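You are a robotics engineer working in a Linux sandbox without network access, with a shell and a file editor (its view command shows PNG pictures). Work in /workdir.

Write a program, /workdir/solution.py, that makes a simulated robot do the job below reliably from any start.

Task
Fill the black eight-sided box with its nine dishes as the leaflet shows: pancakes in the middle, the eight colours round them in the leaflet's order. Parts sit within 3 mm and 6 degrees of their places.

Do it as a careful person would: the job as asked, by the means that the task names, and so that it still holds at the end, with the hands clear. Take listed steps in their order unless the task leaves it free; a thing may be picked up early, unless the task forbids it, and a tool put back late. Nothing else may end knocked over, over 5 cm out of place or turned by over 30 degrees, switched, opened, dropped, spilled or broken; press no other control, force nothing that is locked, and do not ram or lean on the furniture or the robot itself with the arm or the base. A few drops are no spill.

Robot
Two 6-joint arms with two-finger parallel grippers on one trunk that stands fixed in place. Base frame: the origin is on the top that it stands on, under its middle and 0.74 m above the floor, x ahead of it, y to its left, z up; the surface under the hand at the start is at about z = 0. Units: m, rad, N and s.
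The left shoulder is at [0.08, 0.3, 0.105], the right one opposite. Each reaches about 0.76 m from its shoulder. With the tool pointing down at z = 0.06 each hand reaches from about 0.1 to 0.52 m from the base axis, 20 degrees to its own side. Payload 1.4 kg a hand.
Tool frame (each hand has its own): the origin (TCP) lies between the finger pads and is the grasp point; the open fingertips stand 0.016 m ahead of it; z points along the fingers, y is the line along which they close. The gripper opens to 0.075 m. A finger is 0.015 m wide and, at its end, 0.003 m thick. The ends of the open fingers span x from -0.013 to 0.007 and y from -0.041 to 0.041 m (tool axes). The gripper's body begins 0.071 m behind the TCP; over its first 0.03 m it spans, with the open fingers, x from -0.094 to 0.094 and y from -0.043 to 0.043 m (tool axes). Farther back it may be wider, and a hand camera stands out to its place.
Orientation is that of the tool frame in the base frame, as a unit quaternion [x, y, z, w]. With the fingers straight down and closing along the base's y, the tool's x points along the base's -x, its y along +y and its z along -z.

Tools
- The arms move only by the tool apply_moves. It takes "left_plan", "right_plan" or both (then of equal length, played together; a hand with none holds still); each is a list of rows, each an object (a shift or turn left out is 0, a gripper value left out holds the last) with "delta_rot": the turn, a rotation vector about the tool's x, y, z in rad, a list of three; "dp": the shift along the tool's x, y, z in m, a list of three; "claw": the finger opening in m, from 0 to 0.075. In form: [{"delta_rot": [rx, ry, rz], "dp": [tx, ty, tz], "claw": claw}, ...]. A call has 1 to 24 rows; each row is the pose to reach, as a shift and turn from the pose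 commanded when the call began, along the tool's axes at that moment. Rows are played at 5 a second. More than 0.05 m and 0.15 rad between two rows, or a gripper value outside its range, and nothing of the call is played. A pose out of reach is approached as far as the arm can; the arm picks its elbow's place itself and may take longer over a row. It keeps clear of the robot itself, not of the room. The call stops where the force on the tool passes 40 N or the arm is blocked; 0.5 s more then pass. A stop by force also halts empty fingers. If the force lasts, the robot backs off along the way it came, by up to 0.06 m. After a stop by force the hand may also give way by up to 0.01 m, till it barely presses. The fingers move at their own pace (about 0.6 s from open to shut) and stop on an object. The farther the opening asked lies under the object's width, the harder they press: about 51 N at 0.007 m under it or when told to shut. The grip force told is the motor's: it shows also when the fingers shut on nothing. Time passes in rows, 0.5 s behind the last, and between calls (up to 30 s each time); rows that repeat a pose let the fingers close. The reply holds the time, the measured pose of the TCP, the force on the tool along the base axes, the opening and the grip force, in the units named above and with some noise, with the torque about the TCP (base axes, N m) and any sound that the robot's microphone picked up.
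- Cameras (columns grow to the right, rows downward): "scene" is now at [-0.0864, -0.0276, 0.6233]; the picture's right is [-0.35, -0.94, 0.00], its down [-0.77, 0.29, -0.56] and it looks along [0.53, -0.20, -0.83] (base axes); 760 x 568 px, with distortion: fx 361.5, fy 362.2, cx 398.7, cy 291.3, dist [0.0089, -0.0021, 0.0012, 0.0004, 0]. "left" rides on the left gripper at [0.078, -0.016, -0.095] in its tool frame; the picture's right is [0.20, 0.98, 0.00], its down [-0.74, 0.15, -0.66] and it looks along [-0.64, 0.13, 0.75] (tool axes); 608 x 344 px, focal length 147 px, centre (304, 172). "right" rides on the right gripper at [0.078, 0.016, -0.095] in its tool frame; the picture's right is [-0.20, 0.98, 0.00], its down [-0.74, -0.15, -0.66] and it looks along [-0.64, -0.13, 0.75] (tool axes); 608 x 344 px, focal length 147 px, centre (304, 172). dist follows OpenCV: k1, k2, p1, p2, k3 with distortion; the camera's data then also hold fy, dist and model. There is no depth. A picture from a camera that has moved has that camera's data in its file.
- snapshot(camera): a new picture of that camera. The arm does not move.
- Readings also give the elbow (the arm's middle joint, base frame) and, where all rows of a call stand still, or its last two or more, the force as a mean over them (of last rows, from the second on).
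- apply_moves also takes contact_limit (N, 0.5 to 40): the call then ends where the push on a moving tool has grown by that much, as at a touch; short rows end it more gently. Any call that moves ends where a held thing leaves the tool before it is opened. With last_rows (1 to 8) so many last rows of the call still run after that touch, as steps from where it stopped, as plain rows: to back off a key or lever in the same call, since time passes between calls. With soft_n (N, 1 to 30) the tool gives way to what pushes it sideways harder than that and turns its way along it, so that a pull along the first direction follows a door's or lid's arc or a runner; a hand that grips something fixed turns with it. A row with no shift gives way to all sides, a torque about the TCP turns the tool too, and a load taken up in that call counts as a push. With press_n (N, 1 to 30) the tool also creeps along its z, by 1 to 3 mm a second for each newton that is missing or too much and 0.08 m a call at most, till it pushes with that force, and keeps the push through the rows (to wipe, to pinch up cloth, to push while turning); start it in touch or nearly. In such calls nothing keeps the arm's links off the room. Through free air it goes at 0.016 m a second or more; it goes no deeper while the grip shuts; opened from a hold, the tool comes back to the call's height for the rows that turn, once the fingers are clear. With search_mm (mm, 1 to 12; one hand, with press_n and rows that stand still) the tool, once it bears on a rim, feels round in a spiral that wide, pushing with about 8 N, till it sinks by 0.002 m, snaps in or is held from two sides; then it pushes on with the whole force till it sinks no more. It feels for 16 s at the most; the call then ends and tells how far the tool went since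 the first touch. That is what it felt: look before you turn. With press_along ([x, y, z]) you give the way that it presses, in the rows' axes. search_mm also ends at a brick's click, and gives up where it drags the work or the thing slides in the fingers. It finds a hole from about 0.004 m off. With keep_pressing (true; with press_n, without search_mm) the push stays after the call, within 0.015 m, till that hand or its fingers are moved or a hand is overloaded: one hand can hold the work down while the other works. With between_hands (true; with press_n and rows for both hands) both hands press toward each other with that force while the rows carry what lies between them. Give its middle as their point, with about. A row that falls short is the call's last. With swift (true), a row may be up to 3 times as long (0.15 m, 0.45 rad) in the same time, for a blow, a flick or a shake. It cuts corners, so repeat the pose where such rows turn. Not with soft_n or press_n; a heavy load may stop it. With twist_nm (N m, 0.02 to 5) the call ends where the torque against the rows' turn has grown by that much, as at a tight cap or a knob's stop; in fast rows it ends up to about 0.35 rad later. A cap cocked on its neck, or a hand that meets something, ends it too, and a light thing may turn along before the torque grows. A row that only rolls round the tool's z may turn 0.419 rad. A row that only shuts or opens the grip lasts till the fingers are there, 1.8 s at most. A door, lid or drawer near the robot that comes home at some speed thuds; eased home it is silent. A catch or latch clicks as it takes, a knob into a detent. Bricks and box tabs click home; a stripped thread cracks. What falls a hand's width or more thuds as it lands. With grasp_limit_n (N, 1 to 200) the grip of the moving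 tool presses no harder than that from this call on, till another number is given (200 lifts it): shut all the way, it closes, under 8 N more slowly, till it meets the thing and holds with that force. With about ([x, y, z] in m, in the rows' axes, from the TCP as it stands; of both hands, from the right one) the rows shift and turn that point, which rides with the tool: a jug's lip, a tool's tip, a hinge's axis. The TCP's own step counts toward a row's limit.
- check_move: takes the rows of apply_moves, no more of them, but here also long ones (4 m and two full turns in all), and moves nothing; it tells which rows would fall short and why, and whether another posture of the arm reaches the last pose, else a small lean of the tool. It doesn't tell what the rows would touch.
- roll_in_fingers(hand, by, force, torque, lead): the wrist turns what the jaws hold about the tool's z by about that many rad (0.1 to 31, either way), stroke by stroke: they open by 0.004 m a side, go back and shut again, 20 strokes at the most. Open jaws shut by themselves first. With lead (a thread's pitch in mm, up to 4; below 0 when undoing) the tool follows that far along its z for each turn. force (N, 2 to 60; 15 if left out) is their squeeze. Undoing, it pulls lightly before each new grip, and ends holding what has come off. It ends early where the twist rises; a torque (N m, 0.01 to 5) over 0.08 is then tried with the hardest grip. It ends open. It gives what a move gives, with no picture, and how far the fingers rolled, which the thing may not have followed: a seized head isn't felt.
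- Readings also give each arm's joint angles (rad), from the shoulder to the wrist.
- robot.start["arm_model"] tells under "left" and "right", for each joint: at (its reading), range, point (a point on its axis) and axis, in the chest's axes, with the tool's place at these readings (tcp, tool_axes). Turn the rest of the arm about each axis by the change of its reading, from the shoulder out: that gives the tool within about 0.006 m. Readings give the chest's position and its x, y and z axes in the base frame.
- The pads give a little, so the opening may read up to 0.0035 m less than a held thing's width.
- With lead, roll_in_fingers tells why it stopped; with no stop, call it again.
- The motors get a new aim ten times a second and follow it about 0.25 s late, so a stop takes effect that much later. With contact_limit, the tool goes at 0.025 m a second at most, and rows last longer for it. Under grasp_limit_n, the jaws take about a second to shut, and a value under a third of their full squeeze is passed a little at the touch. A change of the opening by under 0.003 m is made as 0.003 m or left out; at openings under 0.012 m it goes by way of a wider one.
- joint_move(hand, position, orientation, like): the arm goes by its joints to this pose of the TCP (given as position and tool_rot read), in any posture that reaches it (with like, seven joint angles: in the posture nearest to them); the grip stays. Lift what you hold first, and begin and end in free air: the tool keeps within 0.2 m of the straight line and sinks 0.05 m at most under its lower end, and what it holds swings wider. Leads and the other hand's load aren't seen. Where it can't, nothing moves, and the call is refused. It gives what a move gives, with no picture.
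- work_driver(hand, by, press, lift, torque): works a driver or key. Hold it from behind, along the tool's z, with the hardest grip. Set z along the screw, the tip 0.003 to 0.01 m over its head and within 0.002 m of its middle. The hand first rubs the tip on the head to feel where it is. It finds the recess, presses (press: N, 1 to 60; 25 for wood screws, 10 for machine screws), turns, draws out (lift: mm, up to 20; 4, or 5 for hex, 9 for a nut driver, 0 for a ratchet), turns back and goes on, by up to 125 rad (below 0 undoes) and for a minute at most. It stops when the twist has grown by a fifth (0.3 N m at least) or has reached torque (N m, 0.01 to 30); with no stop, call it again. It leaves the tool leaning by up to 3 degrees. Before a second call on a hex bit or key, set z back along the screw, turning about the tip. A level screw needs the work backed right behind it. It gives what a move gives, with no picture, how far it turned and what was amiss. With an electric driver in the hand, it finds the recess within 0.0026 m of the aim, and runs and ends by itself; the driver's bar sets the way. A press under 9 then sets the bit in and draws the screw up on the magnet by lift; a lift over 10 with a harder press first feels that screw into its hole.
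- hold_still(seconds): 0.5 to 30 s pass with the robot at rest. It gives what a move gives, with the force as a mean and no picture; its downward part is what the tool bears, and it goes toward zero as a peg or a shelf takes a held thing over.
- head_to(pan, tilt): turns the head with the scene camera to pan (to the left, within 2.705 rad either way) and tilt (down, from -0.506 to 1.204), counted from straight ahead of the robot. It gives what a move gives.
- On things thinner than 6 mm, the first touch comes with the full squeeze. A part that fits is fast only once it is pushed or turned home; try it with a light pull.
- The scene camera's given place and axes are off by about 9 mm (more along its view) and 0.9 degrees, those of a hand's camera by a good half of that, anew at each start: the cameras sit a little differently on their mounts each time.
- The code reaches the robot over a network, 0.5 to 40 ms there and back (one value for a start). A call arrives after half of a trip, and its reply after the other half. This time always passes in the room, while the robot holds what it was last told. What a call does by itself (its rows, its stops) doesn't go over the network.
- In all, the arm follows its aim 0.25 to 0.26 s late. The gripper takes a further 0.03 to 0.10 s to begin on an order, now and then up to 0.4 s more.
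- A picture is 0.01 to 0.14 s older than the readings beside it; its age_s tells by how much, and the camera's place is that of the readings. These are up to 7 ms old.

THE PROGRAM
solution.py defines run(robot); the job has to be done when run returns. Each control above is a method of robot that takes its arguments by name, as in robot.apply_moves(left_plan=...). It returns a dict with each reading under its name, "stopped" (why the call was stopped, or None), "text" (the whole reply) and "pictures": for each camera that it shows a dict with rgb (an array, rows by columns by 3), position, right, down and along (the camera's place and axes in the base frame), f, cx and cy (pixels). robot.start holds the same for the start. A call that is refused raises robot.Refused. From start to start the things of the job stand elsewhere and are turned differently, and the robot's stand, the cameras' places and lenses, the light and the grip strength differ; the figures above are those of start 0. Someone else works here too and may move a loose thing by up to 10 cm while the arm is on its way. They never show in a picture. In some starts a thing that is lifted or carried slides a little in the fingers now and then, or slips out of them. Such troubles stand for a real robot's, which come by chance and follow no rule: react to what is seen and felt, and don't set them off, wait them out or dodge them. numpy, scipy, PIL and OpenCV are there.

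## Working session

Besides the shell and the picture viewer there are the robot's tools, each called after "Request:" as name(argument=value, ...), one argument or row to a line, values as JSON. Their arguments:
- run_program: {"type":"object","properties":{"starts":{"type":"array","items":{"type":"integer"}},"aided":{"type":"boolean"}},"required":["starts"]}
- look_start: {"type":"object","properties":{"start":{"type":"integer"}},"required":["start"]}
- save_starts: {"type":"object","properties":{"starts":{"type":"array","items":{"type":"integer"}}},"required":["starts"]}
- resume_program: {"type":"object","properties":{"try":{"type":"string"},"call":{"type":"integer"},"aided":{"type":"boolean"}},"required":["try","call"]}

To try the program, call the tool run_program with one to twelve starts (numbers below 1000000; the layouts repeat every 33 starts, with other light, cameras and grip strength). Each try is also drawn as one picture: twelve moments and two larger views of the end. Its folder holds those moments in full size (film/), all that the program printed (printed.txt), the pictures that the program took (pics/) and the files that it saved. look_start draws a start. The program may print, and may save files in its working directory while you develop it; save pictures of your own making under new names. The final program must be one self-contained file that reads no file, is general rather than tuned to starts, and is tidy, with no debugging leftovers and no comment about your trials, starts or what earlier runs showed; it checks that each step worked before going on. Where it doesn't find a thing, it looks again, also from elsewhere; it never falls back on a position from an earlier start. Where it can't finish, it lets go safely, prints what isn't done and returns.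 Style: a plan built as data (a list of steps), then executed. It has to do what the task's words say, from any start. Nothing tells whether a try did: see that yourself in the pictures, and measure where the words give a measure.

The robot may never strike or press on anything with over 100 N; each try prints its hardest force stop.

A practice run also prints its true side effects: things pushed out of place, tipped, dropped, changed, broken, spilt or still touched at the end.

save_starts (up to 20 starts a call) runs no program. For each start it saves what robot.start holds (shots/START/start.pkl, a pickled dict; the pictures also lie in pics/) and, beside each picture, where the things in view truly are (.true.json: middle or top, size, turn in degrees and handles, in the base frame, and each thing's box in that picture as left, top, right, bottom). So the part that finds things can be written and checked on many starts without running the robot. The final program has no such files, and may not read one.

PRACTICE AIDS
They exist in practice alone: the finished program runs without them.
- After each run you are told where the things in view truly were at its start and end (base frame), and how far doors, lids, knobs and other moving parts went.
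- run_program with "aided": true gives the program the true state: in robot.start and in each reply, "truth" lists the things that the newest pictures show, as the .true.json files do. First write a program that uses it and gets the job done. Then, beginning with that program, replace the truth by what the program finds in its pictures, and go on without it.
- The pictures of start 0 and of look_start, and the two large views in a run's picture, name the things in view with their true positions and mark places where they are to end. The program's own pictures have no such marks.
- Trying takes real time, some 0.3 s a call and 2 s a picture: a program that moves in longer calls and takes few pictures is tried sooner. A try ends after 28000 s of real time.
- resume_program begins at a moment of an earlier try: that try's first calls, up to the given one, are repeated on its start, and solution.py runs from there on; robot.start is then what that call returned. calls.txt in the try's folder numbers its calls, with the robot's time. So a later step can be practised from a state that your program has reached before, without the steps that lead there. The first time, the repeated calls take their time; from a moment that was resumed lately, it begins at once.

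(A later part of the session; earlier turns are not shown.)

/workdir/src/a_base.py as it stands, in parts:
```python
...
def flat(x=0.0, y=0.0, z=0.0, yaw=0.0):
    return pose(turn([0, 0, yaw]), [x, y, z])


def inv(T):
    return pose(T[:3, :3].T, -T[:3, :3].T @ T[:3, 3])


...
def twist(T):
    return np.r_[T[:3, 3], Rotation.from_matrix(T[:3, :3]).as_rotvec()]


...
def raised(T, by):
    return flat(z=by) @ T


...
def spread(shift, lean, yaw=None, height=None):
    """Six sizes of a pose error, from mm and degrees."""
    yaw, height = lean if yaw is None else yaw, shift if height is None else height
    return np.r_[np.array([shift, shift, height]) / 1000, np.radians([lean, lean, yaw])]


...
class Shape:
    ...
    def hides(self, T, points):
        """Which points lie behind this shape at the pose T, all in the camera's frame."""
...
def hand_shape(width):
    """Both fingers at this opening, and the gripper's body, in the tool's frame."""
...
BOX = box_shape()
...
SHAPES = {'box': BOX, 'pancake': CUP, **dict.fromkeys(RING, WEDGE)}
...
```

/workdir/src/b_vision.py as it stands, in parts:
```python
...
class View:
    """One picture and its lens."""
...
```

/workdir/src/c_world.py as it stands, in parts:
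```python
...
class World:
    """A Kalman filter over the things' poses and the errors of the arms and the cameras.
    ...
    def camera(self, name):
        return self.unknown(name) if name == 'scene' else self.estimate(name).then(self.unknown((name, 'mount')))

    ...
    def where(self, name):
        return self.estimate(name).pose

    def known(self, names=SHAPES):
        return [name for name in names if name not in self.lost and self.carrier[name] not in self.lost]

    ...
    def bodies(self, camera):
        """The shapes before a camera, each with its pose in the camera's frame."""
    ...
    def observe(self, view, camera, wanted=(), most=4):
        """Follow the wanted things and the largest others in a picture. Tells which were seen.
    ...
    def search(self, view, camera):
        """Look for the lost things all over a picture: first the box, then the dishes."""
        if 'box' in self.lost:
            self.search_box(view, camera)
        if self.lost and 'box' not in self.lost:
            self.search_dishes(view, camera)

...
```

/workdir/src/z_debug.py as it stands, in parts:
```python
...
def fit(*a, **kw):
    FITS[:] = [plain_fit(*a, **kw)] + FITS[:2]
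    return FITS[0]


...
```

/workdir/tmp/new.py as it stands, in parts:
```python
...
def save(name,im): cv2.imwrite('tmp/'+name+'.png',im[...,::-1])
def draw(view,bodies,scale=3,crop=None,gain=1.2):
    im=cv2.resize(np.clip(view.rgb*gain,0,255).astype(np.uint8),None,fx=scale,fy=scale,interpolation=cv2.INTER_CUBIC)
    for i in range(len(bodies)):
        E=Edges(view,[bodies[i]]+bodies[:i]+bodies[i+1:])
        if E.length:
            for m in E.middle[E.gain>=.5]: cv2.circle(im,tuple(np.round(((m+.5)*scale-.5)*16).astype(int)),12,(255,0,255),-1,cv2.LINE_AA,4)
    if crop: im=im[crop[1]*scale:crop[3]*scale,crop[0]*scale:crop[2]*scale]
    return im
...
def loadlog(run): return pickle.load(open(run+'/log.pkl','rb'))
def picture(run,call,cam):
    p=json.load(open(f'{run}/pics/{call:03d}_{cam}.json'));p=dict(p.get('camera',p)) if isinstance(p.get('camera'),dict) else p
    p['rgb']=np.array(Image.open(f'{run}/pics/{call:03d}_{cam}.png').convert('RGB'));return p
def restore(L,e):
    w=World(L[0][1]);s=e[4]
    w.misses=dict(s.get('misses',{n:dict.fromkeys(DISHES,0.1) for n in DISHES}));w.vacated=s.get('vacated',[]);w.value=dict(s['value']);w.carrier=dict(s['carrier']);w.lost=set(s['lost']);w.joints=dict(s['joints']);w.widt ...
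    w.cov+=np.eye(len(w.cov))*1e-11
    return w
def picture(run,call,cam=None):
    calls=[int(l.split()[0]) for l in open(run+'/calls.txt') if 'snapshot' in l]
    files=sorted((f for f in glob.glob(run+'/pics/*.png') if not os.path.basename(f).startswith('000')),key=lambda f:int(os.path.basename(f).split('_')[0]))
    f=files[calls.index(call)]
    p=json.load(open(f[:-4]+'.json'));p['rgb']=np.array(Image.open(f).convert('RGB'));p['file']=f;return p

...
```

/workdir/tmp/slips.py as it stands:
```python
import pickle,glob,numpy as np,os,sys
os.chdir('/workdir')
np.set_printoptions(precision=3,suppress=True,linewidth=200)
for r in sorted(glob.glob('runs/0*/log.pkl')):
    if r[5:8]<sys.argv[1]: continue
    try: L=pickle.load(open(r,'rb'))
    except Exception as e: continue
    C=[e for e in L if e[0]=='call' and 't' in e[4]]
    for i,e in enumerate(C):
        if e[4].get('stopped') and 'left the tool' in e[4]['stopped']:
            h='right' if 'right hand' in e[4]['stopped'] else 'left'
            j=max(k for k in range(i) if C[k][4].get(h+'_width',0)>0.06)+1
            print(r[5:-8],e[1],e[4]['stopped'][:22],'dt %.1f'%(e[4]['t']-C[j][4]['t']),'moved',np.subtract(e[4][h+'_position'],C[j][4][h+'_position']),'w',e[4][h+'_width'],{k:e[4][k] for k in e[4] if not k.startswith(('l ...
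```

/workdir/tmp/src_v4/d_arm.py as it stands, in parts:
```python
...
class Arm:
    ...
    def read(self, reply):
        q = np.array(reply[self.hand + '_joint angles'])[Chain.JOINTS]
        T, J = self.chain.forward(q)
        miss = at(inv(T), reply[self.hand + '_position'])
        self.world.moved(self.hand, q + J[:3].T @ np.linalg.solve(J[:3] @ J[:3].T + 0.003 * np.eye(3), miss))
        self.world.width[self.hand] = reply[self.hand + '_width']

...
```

View /workdir/tmp/a.png

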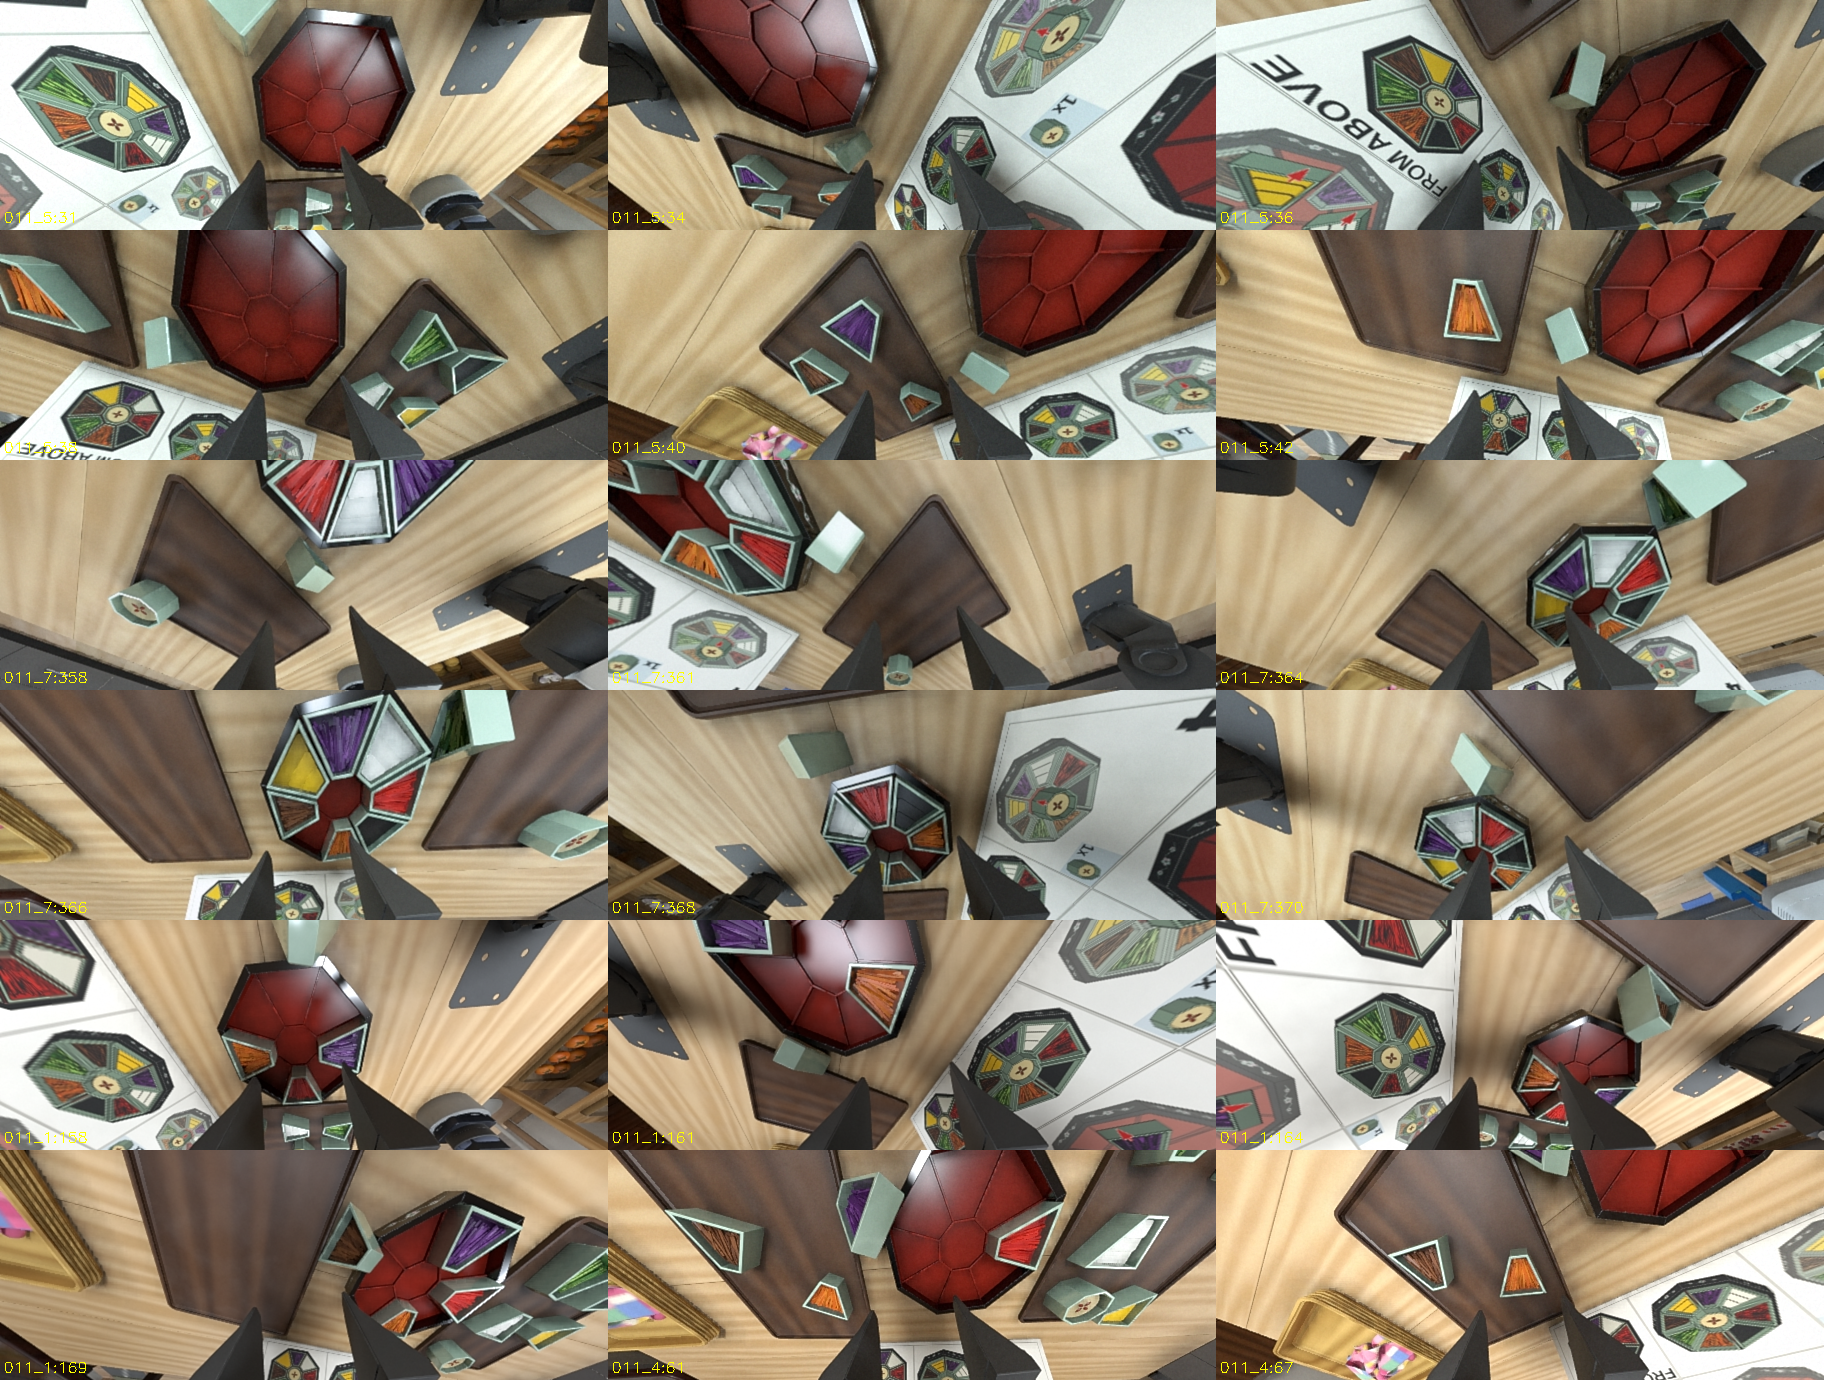

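```bash
cd /workdir && export OMP_NUM_THREADS=1 && python3 tmp/slips.py 000 | cut -c1-150; ls runs | cut -c1-3 | uniq -c | tr '\n' ' '; grep -h "UPSET .* \(right\|left\) q" runs/009*/notes.txt runs/010*/notes.txt runs/011*/notes.txt | cut -c1-120 | head -40; python3 - <<'EOF'
exec(open('/workdir/tmp/new.py').read())
L=loadlog('runs/011_start1');w=World(L[0][1]);c=w.chain['right'];print(c.limits,c.points,c.axes,c.zero)
for r in ('011_start1','011_start4','011_start5','011_start7'):
    L=loadlog('runs/'+r)
    e=[e for e in L if e[0]=='seen' and e[4]][-1]
    print([t for t in e[4].values() if t.get('tilt',0)>10])
EOF
```

```text
      1 002       1 004       2 005       1 006       3 007       6 008      10 009       8 010       6 011 [30 66s]   UPSET red pepper right q 0.67 chi 54 [-0.08  0.02 -2.57 -0.02  0.13  0.22]
[184 310s]   UPSET black mushroom right q 0.62 chi 262 [-0.95  0.33 -6.01  1.85  0.23 -0.35]
[356 585s]   UPSET cucumber right q 0.68 chi 238 [ 0.28 -1.07 -4.95 -3.79 -0.92 -0.84]
[139 258s]   UPSET black mushroom right q 0.64 chi 214 [ 0.08  0.38 -5.69 -0.   -0.12 -0.34]
[287 502s]   UPSET cucumber right q 0.67 chi 88 [-0.54 -0.17 -3.25  1.3   0.43  0.23]
[289 449s]   UPSET egg yolk right q 0.74 chi 42 [ 0.72 -1.48 -0.84 -3.06 -0.92  0.25]
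[45 90s]   UPSET red pepper right q 0.68 chi 339 [-0.07  0.86 -6.22  1.97 -0.15  0.16]
[113 194s]   UPSET beef right q 0.76 chi 96 [ 0.33 -0.4  -3.41 -0.86 -0.47 -0.4 ]
[332 533s]   UPSET egg yolk right q 0.74 chi 275 [ 0.24 -0.93 -5.77 -1.21  0.18  0.03]
[435 685s]   UPSET cucumber right q 0.63 chi 40 [-0.57 -0.25 -2.21  0.68  1.24  0.39]
[108 196s]   UPSET carrot right q 0.71 chi 38 [ 0.61  1.18 -5.02 -0.13 -0.78  0.27]
[149 258s]   UPSET black mushroom right q 0.71 chi 155 [-0.22 -0.39 -4.52 -0.57  0.17 -0.1 ]
[178 304s]   UPSET radish right q 0.73 chi 228 [ 0.7   0.21 -5.26  0.54 -1.15 -0.21]
[206 348s]   UPSET radish right q 0.64 chi 509 [ 0.9   1.33 -7.35  1.31 -1.18  0.56]
[366 635s]   UPSET pancake right q 0.67 chi 767 [-0.13  0.43 -9.87  0.85  0.44 -0.58]
[131 266s]   UPSET carrot right q 0.68 chi 346 [-0.53 -0.35 -7.21  0.22  0.73 -0.18]
[303 559s]   UPSET egg yolk right q 0.68 chi 76 [-0.9   0.33 -2.98  0.9   1.65 -0.56]
[54 111s]   UPSET beef right q 0.76 chi 227 [ 0.2  -0.08 -5.26  0.25 -0.06 -0.38]
[113 203s]   UPSET red cabbage right q 0.75 chi 175 [-0.04 -0.16 -4.56 -0.73 -0.22 -0.25]
[244 425s]   UPSET egg yolk right q 0.67 chi 111 [-0.12  0.54 -3.44  2.47  0.04  0.22]
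[57 134s]   UPSET red pepper right q 0.76 chi 49 [-0.27 -0.04 -2.4  -0.47  0.39  0.29]
[87 186s]   UPSET red cabbage right q 0.73 chi 143 [-0.22 -0.52 -3.6  -1.28  0.43  0.14]
[[-2.58  3.02]
 [-1.54  2.06]
 [ 0.03  3.05]
 [-1.54  1.54]
 [ 0.03  3.11]
 [-2.06  2.06]] [[ 0.06 -0.3   0.06]
 [ 0.08 -0.3   0.11]
 [ 0.2  -0.3   0.34]
 [ 0.45 -0.3   0.36]
 [ 0.49 -0.3   0.28]
 [ 0.44 -0.3   0.25]] [[ 0.    0.    1.  ]
 [-0.01  1.    0.  ]
 [-0.01  1.    0.  ]
 [-0.01  1.    0.  ]
 [-1.   -0.01  0.03]
 [-0.03  0.01 -1.  ]] [0.01 0.46 1.28 1.43 1.56 0.01]
[{'name': 'beef dish', 'centre': [0.274, -0.287, 0.031], 'size': [0.068, 0.055, 0.033], 'yaw': 168.0, 'tilt': 56, 'foot_top_z': [-0.001, 0.063]}]
[{'name': 'red cabbage dish', 'centre': [0.199, -0.323, 0.031], 'size': [0.068, 0.055, 0.033], 'yaw': -36.0, 'tilt': 49, 'foot_top_z': [-0.003, 0.065]}]
[{'name': 'red pepper dish', 'centre': [0.325, -0.295, 0.021], 'size': [0.068, 0.055, 0.033], 'yaw': 41.0, 'tilt': 90, 'foot_top_z': [-0.021, 0.062]}]
[{'name': 'cucumber dish', 'centre': [0.289, -0.091, 0.021], 'size': [0.068, 0.055, 0.033], 'yaw': 4.0, 'tilt': 90, 'foot_top_z': [-0.021, 0.062]}]Traceback (most recent call last):
  File "/workdir/tmp/slips.py", line 8, in <module>
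    C=[e for e in L if e[0]=='call' and 't' in e[4]]
                       ~^^^
KeyError: 0
```

```bash
cd /workdir && export OMP_NUM_THREADS=1 && python3 tmp/slips.py 007 | cut -c1-170; grep -h -E "STOPPED" runs/00[7-9]*/notes.txt runs/01*/notes.txt | cut -c1-260 | head
```

```text
008_start21 319 stopped in row 9 (righ dt 2.6 moved [ 0.001 -0.001  0.044] w 0.04 {}
008_start21 530 stopped in row 7 (left dt 2.4 moved [0.    0.    0.034] w 0.04 {}
009_start14 314 stopped in row 8 (righ dt 1.8 moved [ 0.001 -0.001  0.041] w 0.04 {}
009_start5 309 stopped in row 12 (rig dt 6.5 moved [ 0.045 -0.113  0.056] w 0.04 {}
009_start9 30 stopped in row 7 (righ dt 2.4 moved [-0.    -0.001  0.039] w 0.0398 {}
010_start58 225 stopped in row 8 (righ dt 2.6 moved [0.    0.001 0.035] w 0.04 {}
[319 701s] STOPPED stopped in row 9 (right hand): the held thing left the tool; the commanded pose is now the measured one | t: 701.4
[530 1115s] STOPPED stopped in row 7 (left hand): the held thing left the tool; the commanded pose is now the measured one | t: 1114.6
[314 520s] STOPPED stopped in row 8 (right hand): the held thing left the tool; the commanded pose is now the measured one | t: 520.2
[309 514s] STOPPED stopped in row 12 (right hand): the held thing left the tool; the commanded pose is now the measured one | t: 513.7
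[30 68s] STOPPED stopped in row 7 (right hand): the held thing left the tool; the commanded pose is now the measured one | t: 67.6
[225 392s] STOPPED stopped in row 8 (right hand): the held thing left the tool; the commanded pose is now the measured one | t: 392.1
```

```bash
cd /workdir && export OMP_NUM_THREADS=1 && grep -v "no fit" runs/009_start5/notes.txt | awk -F'[][ ]' '$2>=285 && $2<315' | cut -c1-200; python3 - <<'EOF'
import pickle,glob,re,numpy as np
np.set_printoptions(precision=1,suppress=True,linewidth=200)
for r in sorted(glob.glob('runs/00[89]*/notes.txt')+glob.glob('runs/01*/notes.txt')):
    N=open(r).read().split('\n');out=[]
    last=''
    for l in N:
        if 'LOWER' in l or 'PICK' in l: last=l;k=0
        if 'steer' in l: k+=1
        m=re.search(r'UPSET (.*) (right|left) q.*\[(.*)\]',l)
        if m: out.append('%s/%s%d z%.1f'%(m[1],'L' if 'LOWER' in last else 'P',k,float(m[3].split()[2])))
        if 'left the tool' in l: out.append('SLIP '+last.split()[2]+' '+last.split()[3])
    print(r[5:-10],sum('PICK' in l for l in N),out)
Z=[float(re.search(r'in hand \[(.*)\]',l)[1].split()[2]) for r in glob.glob('runs/01*/notes.txt') for l in open(r) if 'in hand' in l]
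print(np.percentile(Z,[0,5,25,50,75,95,100]))
EOF
```

```text
[285 469s]   steer 1.0/1.4 [-0.66  0.11 -0.69  0.09  0.09 -0.19] calls 2
[286 471s]   grip 0.04 0.0541
[288 474s] LOWER cucumber False [182.12  10.97] in hand [-3.4   0.31 -0.69] lean 0.3
[290 480s] search right still lost []
[292 484s]   steer 1.9/2.0 [ 0.88  1.42  0.68  0.26 -0.26  0.23] calls 2
[294 487s]   steer 1.4/1.5 [ 0.59  1.    0.66  0.14 -0.13 -0.19] calls 2
[295 489s]   grip 0.065 0.0651
[297 492s] RELEASED cucumber table [267.45   5.32 113.59] False
[297 492s] PICK cucumber right lean 0 at [182.43  10.2    5.06]
[300 500s] search right still lost []
[302 502s]   steer 1.4/3.4 [ 1.13  0.76 -0.08  0.02 -0.   -0.2 ] calls 2
[305 505s]   steer 1.0/1.4 [ 0.73  0.32  0.47 -0.01  0.17  0.28] calls 3
[306 507s]   grip 0.04 0.0541
[308 510s] LOWER cucumber True [ 288.54 -235.36] in hand [ 0.48  0.17 -0.07] lean 0.3
[309 514s] STOPPED stopped in row 12 (right hand): the held thing left the tool; the commanded pose is now the measured one | t: 513.7
[309 514s] TROUBLE the right arm stopped: stopped in row 12 (right hand): the held thing left the tool; the commanded pose is now the measured one
[311 516s]   grip 0.04 0.04
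[311 516s]   LOSE ('cucumber',)
[312 516s]   UPSET red pepper box q 0.75 chi 52 [-2.69  2.03  0.05  0.17  0.21  0.41]
[312 516s]   UPSET red cabbage box q 0.62 chi 64 [ 2.2   2.61  1.28  1.26  0.05 -0.22]
[312 516s]   UPSET black mushroom box q 0.71 chi 43 [-2.85 -0.69 -0.52 -0.58 -0.12 -0.18]
[312 516s]   UPSET box table q 0.59 chi 57 [-3.1   0.09  0.05 -1.66 -0.26 -0.63]
[312 516s] search right still lost ['cucumber']
[313 516s]   UPSET red cabbage box q 0.56 chi 39 [-2.8  -4.06  1.45  0.09  0.45  0.56]
[313 516s] search scene still lost ['cucumber']
008_start0 15 []
008_start1 16 []
008_start13 14 []
008_start21 28 ['carrot/L0 z-3.5', 'SLIP PICK egg', 'SLIP PICK egg', 'egg yolk/L0 z-3.6', 'cucumber/L2 z-6.9', 'SLIP PICK pancake', 'SLIP PICK pancake']
008_start3 11 ['red pepper/L0 z-6.8']
008_start8 2 []
009_start10 14 []
009_start11 11 []
009_start12 9 []
009_start14 13 ['red pepper/L0 z-2.6', 'black mushroom/L0 z-6.0', 'SLIP PICK cucumber', 'SLIP PICK cucumber', 'cucumber/L0 z-5.0']
009_start15 13 []
009_start16 12 []
009_start4 12 ['black mushroom/L0 z-5.7', 'cucumber/L0 z-3.2']
009_start5 11 ['SLIP LOWER cucumber', 'SLIP LOWER cucumber']
009_start7 14 ['egg yolk/L0 z-0.8']
009_start9 15 ['SLIP PICK red', 'SLIP PICK red', 'red pepper/L0 z-6.2', 'beef/L0 z-3.4', 'egg yolk/L0 z-5.8', 'cucumber/L0 z-2.2']
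010_start50 13 ['carrot/P2 z-5.0', 'black mushroom/L0 z-4.5', 'radish/L0 z-5.3', 'radish/L0 z-7.3', 'pancake/L0 z-9.9']
010_start51 13 []
010_start52 14 []
010_start53 14 []
010_start55 14 []
010_start56 14 ['carrot/L0 z-7.2', 'egg yolk/L0 z-3.0']
010_start57 11 []
010_start58 12 ['beef/L0 z-5.3', 'red cabbage/L0 z-4.6', 'SLIP PICK egg', 'SLIP PICK egg', 'egg yolk/L0 z-3.4']
011_start1 5 []
011_start2 14 []
011_start3 12 ['red pepper/L0 z-2.4', 'red cabbage/L0 z-3.6']
011_start4 2 []
011_start5 1 []
011_start7 12 []
[-5.7 -1.  -0.3  0.3  0.9  1.7  2.3]
```

```bash
cd /workdir && export OMP_NUM_THREADS=1 && sed -n 299,312p runs/009_start5/calls.txt && cat > tmp/mkreplay.py <<'EOF'
import pickle,sys
L=pickle.load(open('/workdir/runs/009_start5/log.pkl','rb'))
C=[(e[1],e[2],e[3],e[4].get('t')) for e in L if e[0]=='call' and 302<=e[1]<=309]
deeper=float(sys.argv[1])
for c in C:
    if c[0]==303:
        for r in c[2]['right_plan']: r['dp'][2]+=deeper
src='''import time
C=%r
def run(robot):
    for n,name,kw,t in C:
        if n<303: continue
        r=getattr(robot,name)(**kw)
        print(n,name,t,r.get('t'),r.get('right_position'),r.get('right_width'),r.get('stopped'))
        if name=='snapshot': time.sleep(0.45)
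    r=robot.snapshot(camera='right')
    print([(t['centre'],t.get('tilt')) for t in r.get('truth',[]) if 'cucumber' in t['name']])
''' % C
open('/workdir/solution.py','w').write(src)
EOF
python3 tmp/mkreplay.py 0
```

```text
299 499.6 s apply_moves
300 499.6 s snapshot
301 502.4 s apply_moves
302 502.4 s snapshot
303 504.2 s apply_moves
304 505.4 s apply_moves
305 505.4 s snapshot
306 507.2 s apply_moves
307 510.2 s apply_moves
308 510.2 s snapshot
309 513.7 s apply_moves
310 514.5 s joint_move
311 515.8 s apply_moves
312 515.8 s snapshot
```

Request:
resume_program(
  try="009_start5",
  call=302,
  aided=true,
)

```text
start 5: the program ran to its end; ended at 514 s after 8 calls; force stops 0; side effects: none; picture: runs/012_start5/film.png
truly, at the start (base frame, m): eight-sided lacquer box middle [0.246, -0.192, 0.015], turned -98.0 degrees; carrot dish middle [0.325, -0.412, 0.022], turned -80.0 degrees; cucumber dish middle [0.176, -0.004, 0.022], turned 80.0 degrees; beef dish middle [0.198, -0.511, 0.022], turned -98.0 degrees; egg yolk dish middle [0.261, 0.092, 0.022], turned 5.0 degrees; red cabbage dish middle [0.187, -0.408, 0.022], turned -163.0 degrees; radish dish middle [0.26, -0.004, 0.022], turned -95.0 degrees; red pepper dish middle [0.325, -0.508, 0.022], turned -5.0 degrees; black mushroom dish middle [0.163, 0.079, 0.022], turned -3.0 degrees; pancake dish middle [0.339, 0.062, 0.029], turned 89.0 degrees; platter leaflet middle [0.525, -0.218, 0.133], turned -89.0 degrees; tray of four dishes middle [0.27, -0.46, 0.007], turned -90.0 degrees; tray of five dishes middle [0.261, 0.044, 0.007], turned -90.0 degrees
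truly, at the end (base frame, m): eight-sided lacquer box middle [0.246, -0.192, 0.015], turned -98.0 degrees; carrot dish middle [0.303, -0.2, 0.026], turned -98.0 degrees; cucumber dish middle [0.18, -0.089, 0.027], turned -47.0 degrees; beef dish middle [0.238, -0.25, 0.026], turned 172.0 degrees; egg yolk dish middle [0.2, -0.227, 0.026], turned 127.0 degrees; red cabbage dish middle [0.188, -0.185, 0.026], turned 82.0 degrees; radish dish middle [0.21, -0.145, 0.026], turned 37.0 degrees; red pepper dish middle [0.254, -0.134, 0.026], turned -7.0 degrees; black mushroom dish middle [0.292, -0.156, 0.026], turned -52.0 degrees; pancake dish middle [0.339, 0.062, 0.029], turned 89.0 degrees; tray of five dishes middle [0.261, 0.044, 0.007], turned -90.0 degrees; platter leaflet middle [0.525, -0.218, 0.133], turned -89.0 degrees; tray of four dishes middle [0.27, -0.46, 0.007], turned -90.0 degrees
303 apply_moves 504.2 504.2 [0.1851, -0.001, 0.0418] 0.075 None
304 apply_moves 505.4 505.3 [0.186, -0.0019, 0.0398] 0.075 None
305 snapshot None None None None None
306 apply_moves 507.2 507.5 [0.1865, -0.0015, 0.0398] 0.0541 None
307 apply_moves 510.2 510.5 [0.1865, -0.0025, 0.0952] 0.0541 None
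308 snapshot None None None None None
309 apply_moves 513.7 514.2 [0.2318, -0.1134, 0.0972] 0.04 stopped in row 12 (right hand): the held thing left the tool; the commanded pose is now the measured one
[([0.18, -0.089, 0.027], 90)]
```

```bash
cd /workdir && python3 tmp/mkreplay.py 0.006
```

```text
(no output)
```

Request:
resume_program(
  try="009_start5",
  call=302,
  aided=true,
)

```text
start 5: the program ran to its end; ended at 516 s after 8 calls; force stops 0; side effects: platter cucumber is still touched; picture: runs/013_start5/film.png
truly, at the start (base frame, m): eight-sided lacquer box middle [0.246, -0.192, 0.015], turned -98.0 degrees; carrot dish middle [0.325, -0.412, 0.022], turned -80.0 degrees; cucumber dish middle [0.176, -0.004, 0.022], turned 80.0 degrees; beef dish middle [0.198, -0.511, 0.022], turned -98.0 degrees; egg yolk dish middle [0.261, 0.092, 0.022], turned 5.0 degrees; red cabbage dish middle [0.187, -0.408, 0.022], turned -163.0 degrees; radish dish middle [0.26, -0.004, 0.022], turned -95.0 degrees; red pepper dish middle [0.325, -0.508, 0.022], turned -5.0 degrees; black mushroom dish middle [0.163, 0.079, 0.022], turned -3.0 degrees; pancake dish middle [0.339, 0.062, 0.029], turned 89.0 degrees; platter leaflet middle [0.525, -0.218, 0.133], turned -89.0 degrees; tray of four dishes middle [0.27, -0.46, 0.007], turned -90.0 degrees; tray of five dishes middle [0.261, 0.044, 0.007], turned -90.0 degrees
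truly, at the end (base frame, m): eight-sided lacquer box middle [0.246, -0.192, 0.015], turned -98.0 degrees; carrot dish middle [0.303, -0.2, 0.026], turned -98.0 degrees; cucumber dish middle [0.283, -0.238, 0.078], turned -143.0 degrees; beef dish middle [0.238, -0.25, 0.026], turned 172.0 degrees; egg yolk dish middle [0.2, -0.227, 0.026], turned 127.0 degrees; red cabbage dish middle [0.188, -0.185, 0.026], turned 82.0 degrees; radish dish middle [0.21, -0.145, 0.026], turned 37.0 degrees; red pepper dish middle [0.254, -0.133, 0.026], turned -7.0 degrees; black mushroom dish middle [0.292, -0.156, 0.026], turned -52.0 degrees; pancake dish middle [0.339, 0.062, 0.029], turned 89.0 degrees; tray of four dishes middle [0.27, -0.46, 0.007], turned -90.0 degrees; platter leaflet middle [0.525, -0.218, 0.133], turned -89.0 degrees; tray of five dishes middle [0.261, 0.044, 0.007], turned -90.0 degrees
303 apply_moves 504.2 504.2 [0.1849, -0.0013, 0.0351] 0.075 None
304 apply_moves 505.4 505.3 [0.1859, -0.0014, 0.0331] 0.075 None
305 snapshot None None None None None
306 apply_moves 507.2 507.5 [0.1861, -0.0013, 0.0331] 0.0543 None
307 apply_moves 510.2 510.5 [0.1863, -0.003, 0.0901] 0.0543 None
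308 snapshot None None None None None
309 apply_moves 513.7 516.3 [0.2818, -0.2434, 0.0903] 0.0543 None
[([0.283, -0.238, 0.078], 1)]
```

```bash
cd /workdir && export OMP_NUM_THREADS=1 && ls runs/013_start5/pics | tail; cat > tmp/t59.py <<'EOF'
exec(open('/workdir/tmp/new.py').read())
L=loadlog('runs/009_start5');e=[e for e in L if e[0]=='state' and e[1]==308][0];n='cucumber'
ims=[]
for f,dz in [(sorted(glob.glob('runs/012_start5/pics/*_right.png'))[-2],0)]+[(f,0.006) for f in sorted(glob.glob('runs/013_start5/pics/*_right.png'))[-2:]]:
    p=json.load(open(f[:-4]+'.json'));p['rgb']=np.array(Image.open(f).convert('RGB'));v=View(p)
    w=restore(L,e);B=w.bodies('right');shape,T=B[n]
    fd=fit(v,shape,raised(np.eye(4),0)@T@flat(z=dz),np.diag(spread(2,2,2,5)**2),[B['right']],tries=4,rounds=2)
    print(f,fd.quality,twist(inv(T)@fd.pose)*[1e3,1e3,1e3,57,57,57])
    ims.append(draw(v,[(shape,fd.pose),B['right']],3,(200,80,410,260)))
save('a',np.hstack(ims))
EOF
python3 tmp/t59.py
```

```text
346_right.json
346_right.png
349_right.json
349_right.png
352_right.json
352_right.png
354_right.json
354_right.png
runs/012_start5/pics/351_right.png 0.7720530812435773 [ 0.16  0.38 -0.27 -0.18  0.05 -0.07]
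runs/013_start5/pics/352_right.png 0.7945366872415088 [-0.09  0.04  6.65 -0.41  0.35  0.3 ]
runs/013_start5/pics/354_right.png 0.7076213413022846 [-0.32 -0.11  7.39  0.85  0.64  0.73]
```

View /workdir/tmp/a.png

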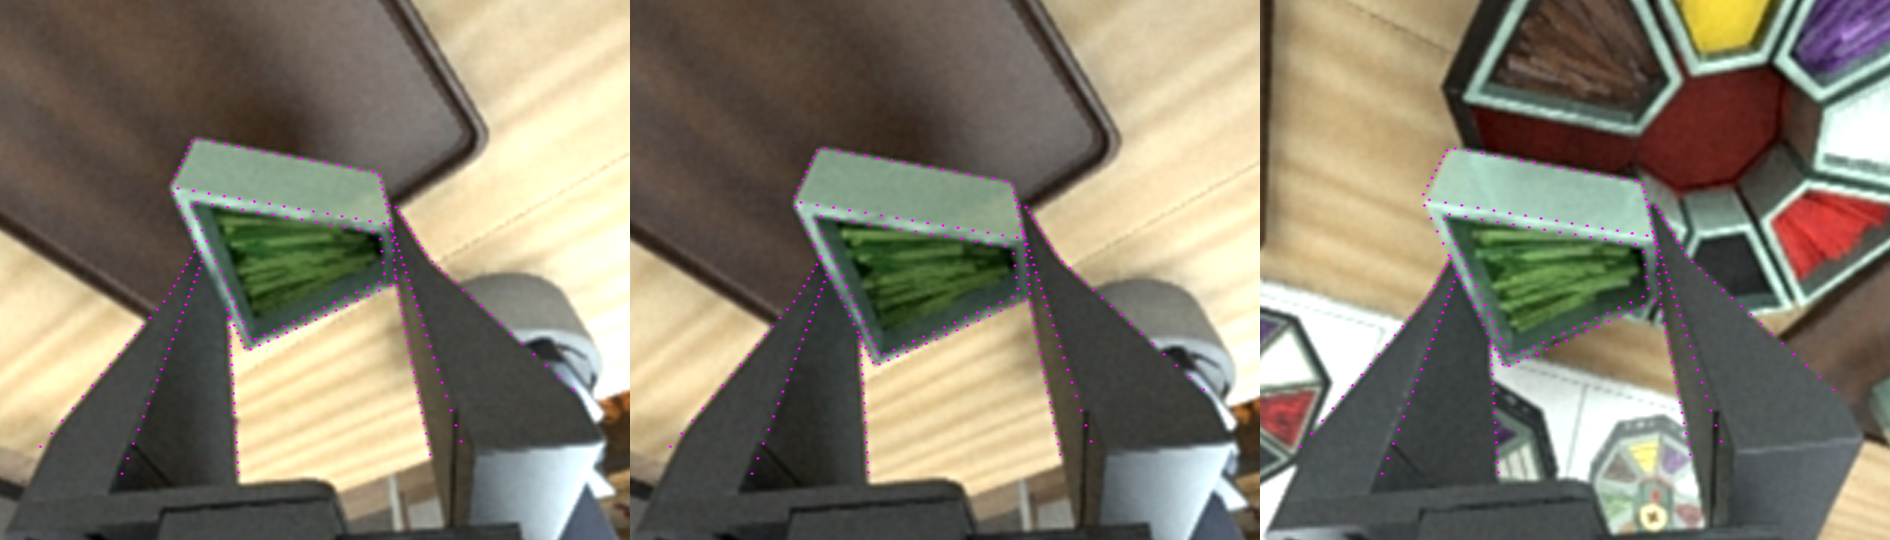

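```bash
cd /workdir && python3 tmp/mkreplay.py 0.002
```

```text
(no output)
```

Request:
resume_program(
  try="009_start5",
  call=302,
  aided=true,
)

```text
start 5: the program ran to its end; ended at 516 s after 8 calls; force stops 0; side effects: platter cucumber is still touched; picture: runs/014_start5/film.png
truly, at the start (base frame, m): eight-sided lacquer box middle [0.246, -0.192, 0.015], turned -98.0 degrees; carrot dish middle [0.325, -0.412, 0.022], turned -80.0 degrees; cucumber dish middle [0.176, -0.004, 0.022], turned 80.0 degrees; beef dish middle [0.198, -0.511, 0.022], turned -98.0 degrees; egg yolk dish middle [0.261, 0.092, 0.022], turned 5.0 degrees; red cabbage dish middle [0.187, -0.408, 0.022], turned -163.0 degrees; radish dish middle [0.26, -0.004, 0.022], turned -95.0 degrees; red pepper dish middle [0.325, -0.508, 0.022], turned -5.0 degrees; black mushroom dish middle [0.163, 0.079, 0.022], turned -3.0 degrees; pancake dish middle [0.339, 0.062, 0.029], turned 89.0 degrees; platter leaflet middle [0.525, -0.218, 0.133], turned -89.0 degrees; tray of four dishes middle [0.27, -0.46, 0.007], turned -90.0 degrees; tray of five dishes middle [0.261, 0.044, 0.007], turned -90.0 degrees
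truly, at the end (base frame, m): eight-sided lacquer box middle [0.246, -0.192, 0.015], turned -98.0 degrees; carrot dish middle [0.303, -0.2, 0.026], turned -98.0 degrees; cucumber dish middle [0.283, -0.239, 0.077], turned -142.0 degrees; beef dish middle [0.238, -0.25, 0.026], turned 172.0 degrees; egg yolk dish middle [0.2, -0.227, 0.026], turned 127.0 degrees; red cabbage dish middle [0.188, -0.185, 0.026], turned 82.0 degrees; radish dish middle [0.21, -0.145, 0.026], turned 37.0 degrees; red pepper dish middle [0.254, -0.133, 0.026], turned -7.0 degrees; black mushroom dish middle [0.292, -0.156, 0.026], turned -52.0 degrees; pancake dish middle [0.339, 0.062, 0.029], turned 89.0 degrees; tray of four dishes middle [0.27, -0.46, 0.007], turned -90.0 degrees; platter leaflet middle [0.525, -0.218, 0.133], turned -89.0 degrees; tray of five dishes middle [0.261, 0.044, 0.007], turned -90.0 degrees
303 apply_moves 504.2 504.2 [0.1854, -0.0008, 0.0396] 0.075 None
304 apply_moves 505.4 505.3 [0.1858, -0.0016, 0.0388] 0.075 None
305 snapshot None None None None None
306 apply_moves 507.2 507.5 [0.1866, -0.0007, 0.0388] 0.0541 None
307 apply_moves 510.2 510.5 [0.1863, -0.0027, 0.0928] 0.0541 None
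308 snapshot None None None None None
309 apply_moves 513.7 516.3 [0.2819, -0.2438, 0.094] 0.0541 None
[([0.283, -0.239, 0.077], 1)]
```

```bash
cd /workdir && python3 tmp/mkreplay.py -0.004
```

```text
(no output)
```

Request:
resume_program(
  try="009_start5",
  call=302,
  aided=true,
)

```text
start 5: the program ran to its end; ended at 516 s after 8 calls; force stops 0; side effects: platter cucumber is still touched; picture: runs/015_start5/film.png
truly, at the start (base frame, m): eight-sided lacquer box middle [0.246, -0.192, 0.015], turned -98.0 degrees; carrot dish middle [0.325, -0.412, 0.022], turned -80.0 degrees; cucumber dish middle [0.176, -0.004, 0.022], turned 80.0 degrees; beef dish middle [0.198, -0.511, 0.022], turned -98.0 degrees; egg yolk dish middle [0.261, 0.092, 0.022], turned 5.0 degrees; red cabbage dish middle [0.187, -0.408, 0.022], turned -163.0 degrees; radish dish middle [0.26, -0.004, 0.022], turned -95.0 degrees; red pepper dish middle [0.325, -0.508, 0.022], turned -5.0 degrees; black mushroom dish middle [0.163, 0.079, 0.022], turned -3.0 degrees; pancake dish middle [0.339, 0.062, 0.029], turned 89.0 degrees; platter leaflet middle [0.525, -0.218, 0.133], turned -89.0 degrees; tray of four dishes middle [0.27, -0.46, 0.007], turned -90.0 degrees; tray of five dishes middle [0.261, 0.044, 0.007], turned -90.0 degrees
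truly, at the end (base frame, m): eight-sided lacquer box middle [0.246, -0.192, 0.015], turned -98.0 degrees; carrot dish middle [0.303, -0.2, 0.026], turned -98.0 degrees; cucumber dish middle [0.282, -0.238, 0.077], turned -143.0 degrees; beef dish middle [0.238, -0.25, 0.026], turned 172.0 degrees; egg yolk dish middle [0.2, -0.227, 0.026], turned 127.0 degrees; red cabbage dish middle [0.188, -0.185, 0.026], turned 82.0 degrees; radish dish middle [0.21, -0.145, 0.026], turned 37.0 degrees; red pepper dish middle [0.254, -0.133, 0.026], turned -7.0 degrees; black mushroom dish middle [0.292, -0.156, 0.026], turned -52.0 degrees; pancake dish middle [0.339, 0.062, 0.029], turned 89.0 degrees; platter leaflet middle [0.525, -0.218, 0.133], turned -89.0 degrees; tray of four dishes middle [0.27, -0.46, 0.007], turned -90.0 degrees; tray of five dishes middle [0.261, 0.044, 0.007], turned -90.0 degrees
303 apply_moves 504.2 504.2 [0.1856, -0.0004, 0.0454] 0.075 None
304 apply_moves 505.4 505.3 [0.186, -0.0012, 0.0446] 0.075 None
305 snapshot None None None None None
306 apply_moves 507.2 507.5 [0.1866, -0.0003, 0.0446] 0.0539 None
307 apply_moves 510.2 510.5 [0.1867, -0.0022, 0.0997] 0.0539 None
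308 snapshot None None None None None
309 apply_moves 513.7 516.3 [0.2819, -0.2432, 0.1002] 0.0539 None
[([0.282, -0.238, 0.077], 0)]
```

```bash
cd /workdir && export OMP_NUM_THREADS=1 && cp -r src tmp/src_v5 && cat > tmp/mkfallen.py <<'EOF'
# collects the pictures taken round each fallen dish
exec(open('/workdir/tmp/new.py').read())
cases=[]
for run,name,calls in (('011_start5','red pepper',(31,34,36,38,40,42,44)),('011_start5','red pepper',(83,85,87,90,92,94,96,98)),('011_start7','cucumber',(358,361,364,366,368,370,373)),('011_start7','cucumber',(411,413,418,421,423,425,426,427,428)),
    ('011_start1','beef',(158,161,164,167,169)),('011_start4','red cabbage',(59,61,63,65,67)),('011_start2','pancake',(458,460,462,466,471,474,477))):
    run='runs/'+run;L=loadlog(run);shots=[]
    for e in L:
        if e[0]=='state' and e[1] in calls and e[2]!='scene':
            w=restore(L,e);p=picture(run,e[1]);v=View(p)
            if not shots: place=w.where(name)
            w.lost.add(name);w.observe(v,e[2],(),9)
            shots.append((p,w.camera(e[2]).pose,{n:T for n,(s,T) in w.bodies(e[2]).items()},w.width[e[2]],e[1]))
    truth=[e[4][name] for e in L if e[0]=='seen' and e[1] in calls and name in e[4]][-1]
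    cases.append((run,name,place,shots,{n:w.where(n) for n in w.known()},truth));print(run,name,len(shots),truth)
pickle.dump(cases,open('tmp/fallen.pkl','wb'))
EOF
python3 tmp/mkfallen.py
cat > tmp/t60.py <<'EOF'
exec(open('/workdir/tmp/new.py').read())
from scipy.ndimage import binary_fill_holes
def glaze(view, bodies):
    red, green = view.rgb[..., 0], view.rgb[..., 1]
    pale = binary_fill_holes((green > 0.95 * red) & (green > 45))
    rays = np.c_[(np.indices(red.shape)[::-1].reshape(2, -1).T - view.centre) / view.focal, np.ones(red.size)]
    evidence = pale.astype(np.float32)
    for shape, T in bodies:
        hidden = shape.hides(T, rays).reshape(red.shape)
        evidence[hidden & ~(pale & (shape is BOX))] = 0.4
    return evidence
def load():
    for run,name,place,shots,standing,truth in pickle.load(open('tmp/fallen.pkl','rb')):
        shots=[(View(p),C,[(SHAPES[n] if n in SHAPES else hand_shape(round(wd,4)),T) for n,T in B.items()]) for p,C,B,wd,c in shots]
        yield run,name,place,shots,[(SHAPES[n],T) for n,T in standing.items()],truth
if __name__=='__main__':
    ims=[]
    for run,name,place,shots,standing,truth in load():
        for v,C,B in shots[1:4]:
            t0=time.time();g=glaze(v,B);ims.append(np.hstack([v.rgb.astype(np.uint8)[:200:2,::2],np.dstack([(g*255).astype(np.uint8)]*3)[:200:2,::2]]))
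    print(time.time()-t0)
    save('a',np.vstack([np.hstack(ims[k:k+3]) for k in range(0,len(ims),3)]))
EOF
python3 tmp/t60.py
```

```text
runs/011_start5 red pepper 7 {'name': 'red pepper dish', 'centre': [0.325, -0.295, 0.021], 'size': [0.068, 0.055, 0.033], 'yaw': 41.0, 'tilt': 90, 'foot_top_z': [-0.021, 0.062]}
runs/011_start5 red pepper 5 {'name': 'red pepper dish', 'centre': [0.325, -0.295, 0.021], 'size': [0.068, 0.055, 0.033], 'yaw': 41.0, 'tilt': 90, 'foot_top_z': [-0.021, 0.062]}
runs/011_start7 cucumber 7 {'name': 'cucumber dish', 'centre': [0.289, -0.091, 0.021], 'size': [0.068, 0.055, 0.033], 'yaw': 4.0, 'tilt': 90, 'foot_top_z': [-0.021, 0.062]}
runs/011_start7 cucumber 7 {'name': 'cucumber dish', 'centre': [0.289, -0.091, 0.021], 'size': [0.068, 0.055, 0.033], 'yaw': 4.0, 'tilt': 90, 'foot_top_z': [-0.021, 0.062]}
runs/011_start1 beef 5 {'name': 'beef dish', 'centre': [0.274, -0.287, 0.031], 'size': [0.068, 0.055, 0.033], 'yaw': 168.0, 'tilt': 56, 'foot_top_z': [-0.001, 0.063]}
runs/011_start4 red cabbage 5 {'name': 'red cabbage dish', 'centre': [0.199, -0.323, 0.031], 'size': [0.068, 0.055, 0.033], 'yaw': -36.0, 'tilt': 49, 'foot_top_z': [-0.003, 0.065]}
runs/011_start2 pancake 7 {'name': 'pancake dish', 'centre': [0.281, -0.11, 0.066], 'size': [0.055, 0.055, 0.047], 'yaw': 111.0, 'tilt': 0, 'foot_top_z': [0.042, 0.089]}
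0.33034372329711914
```

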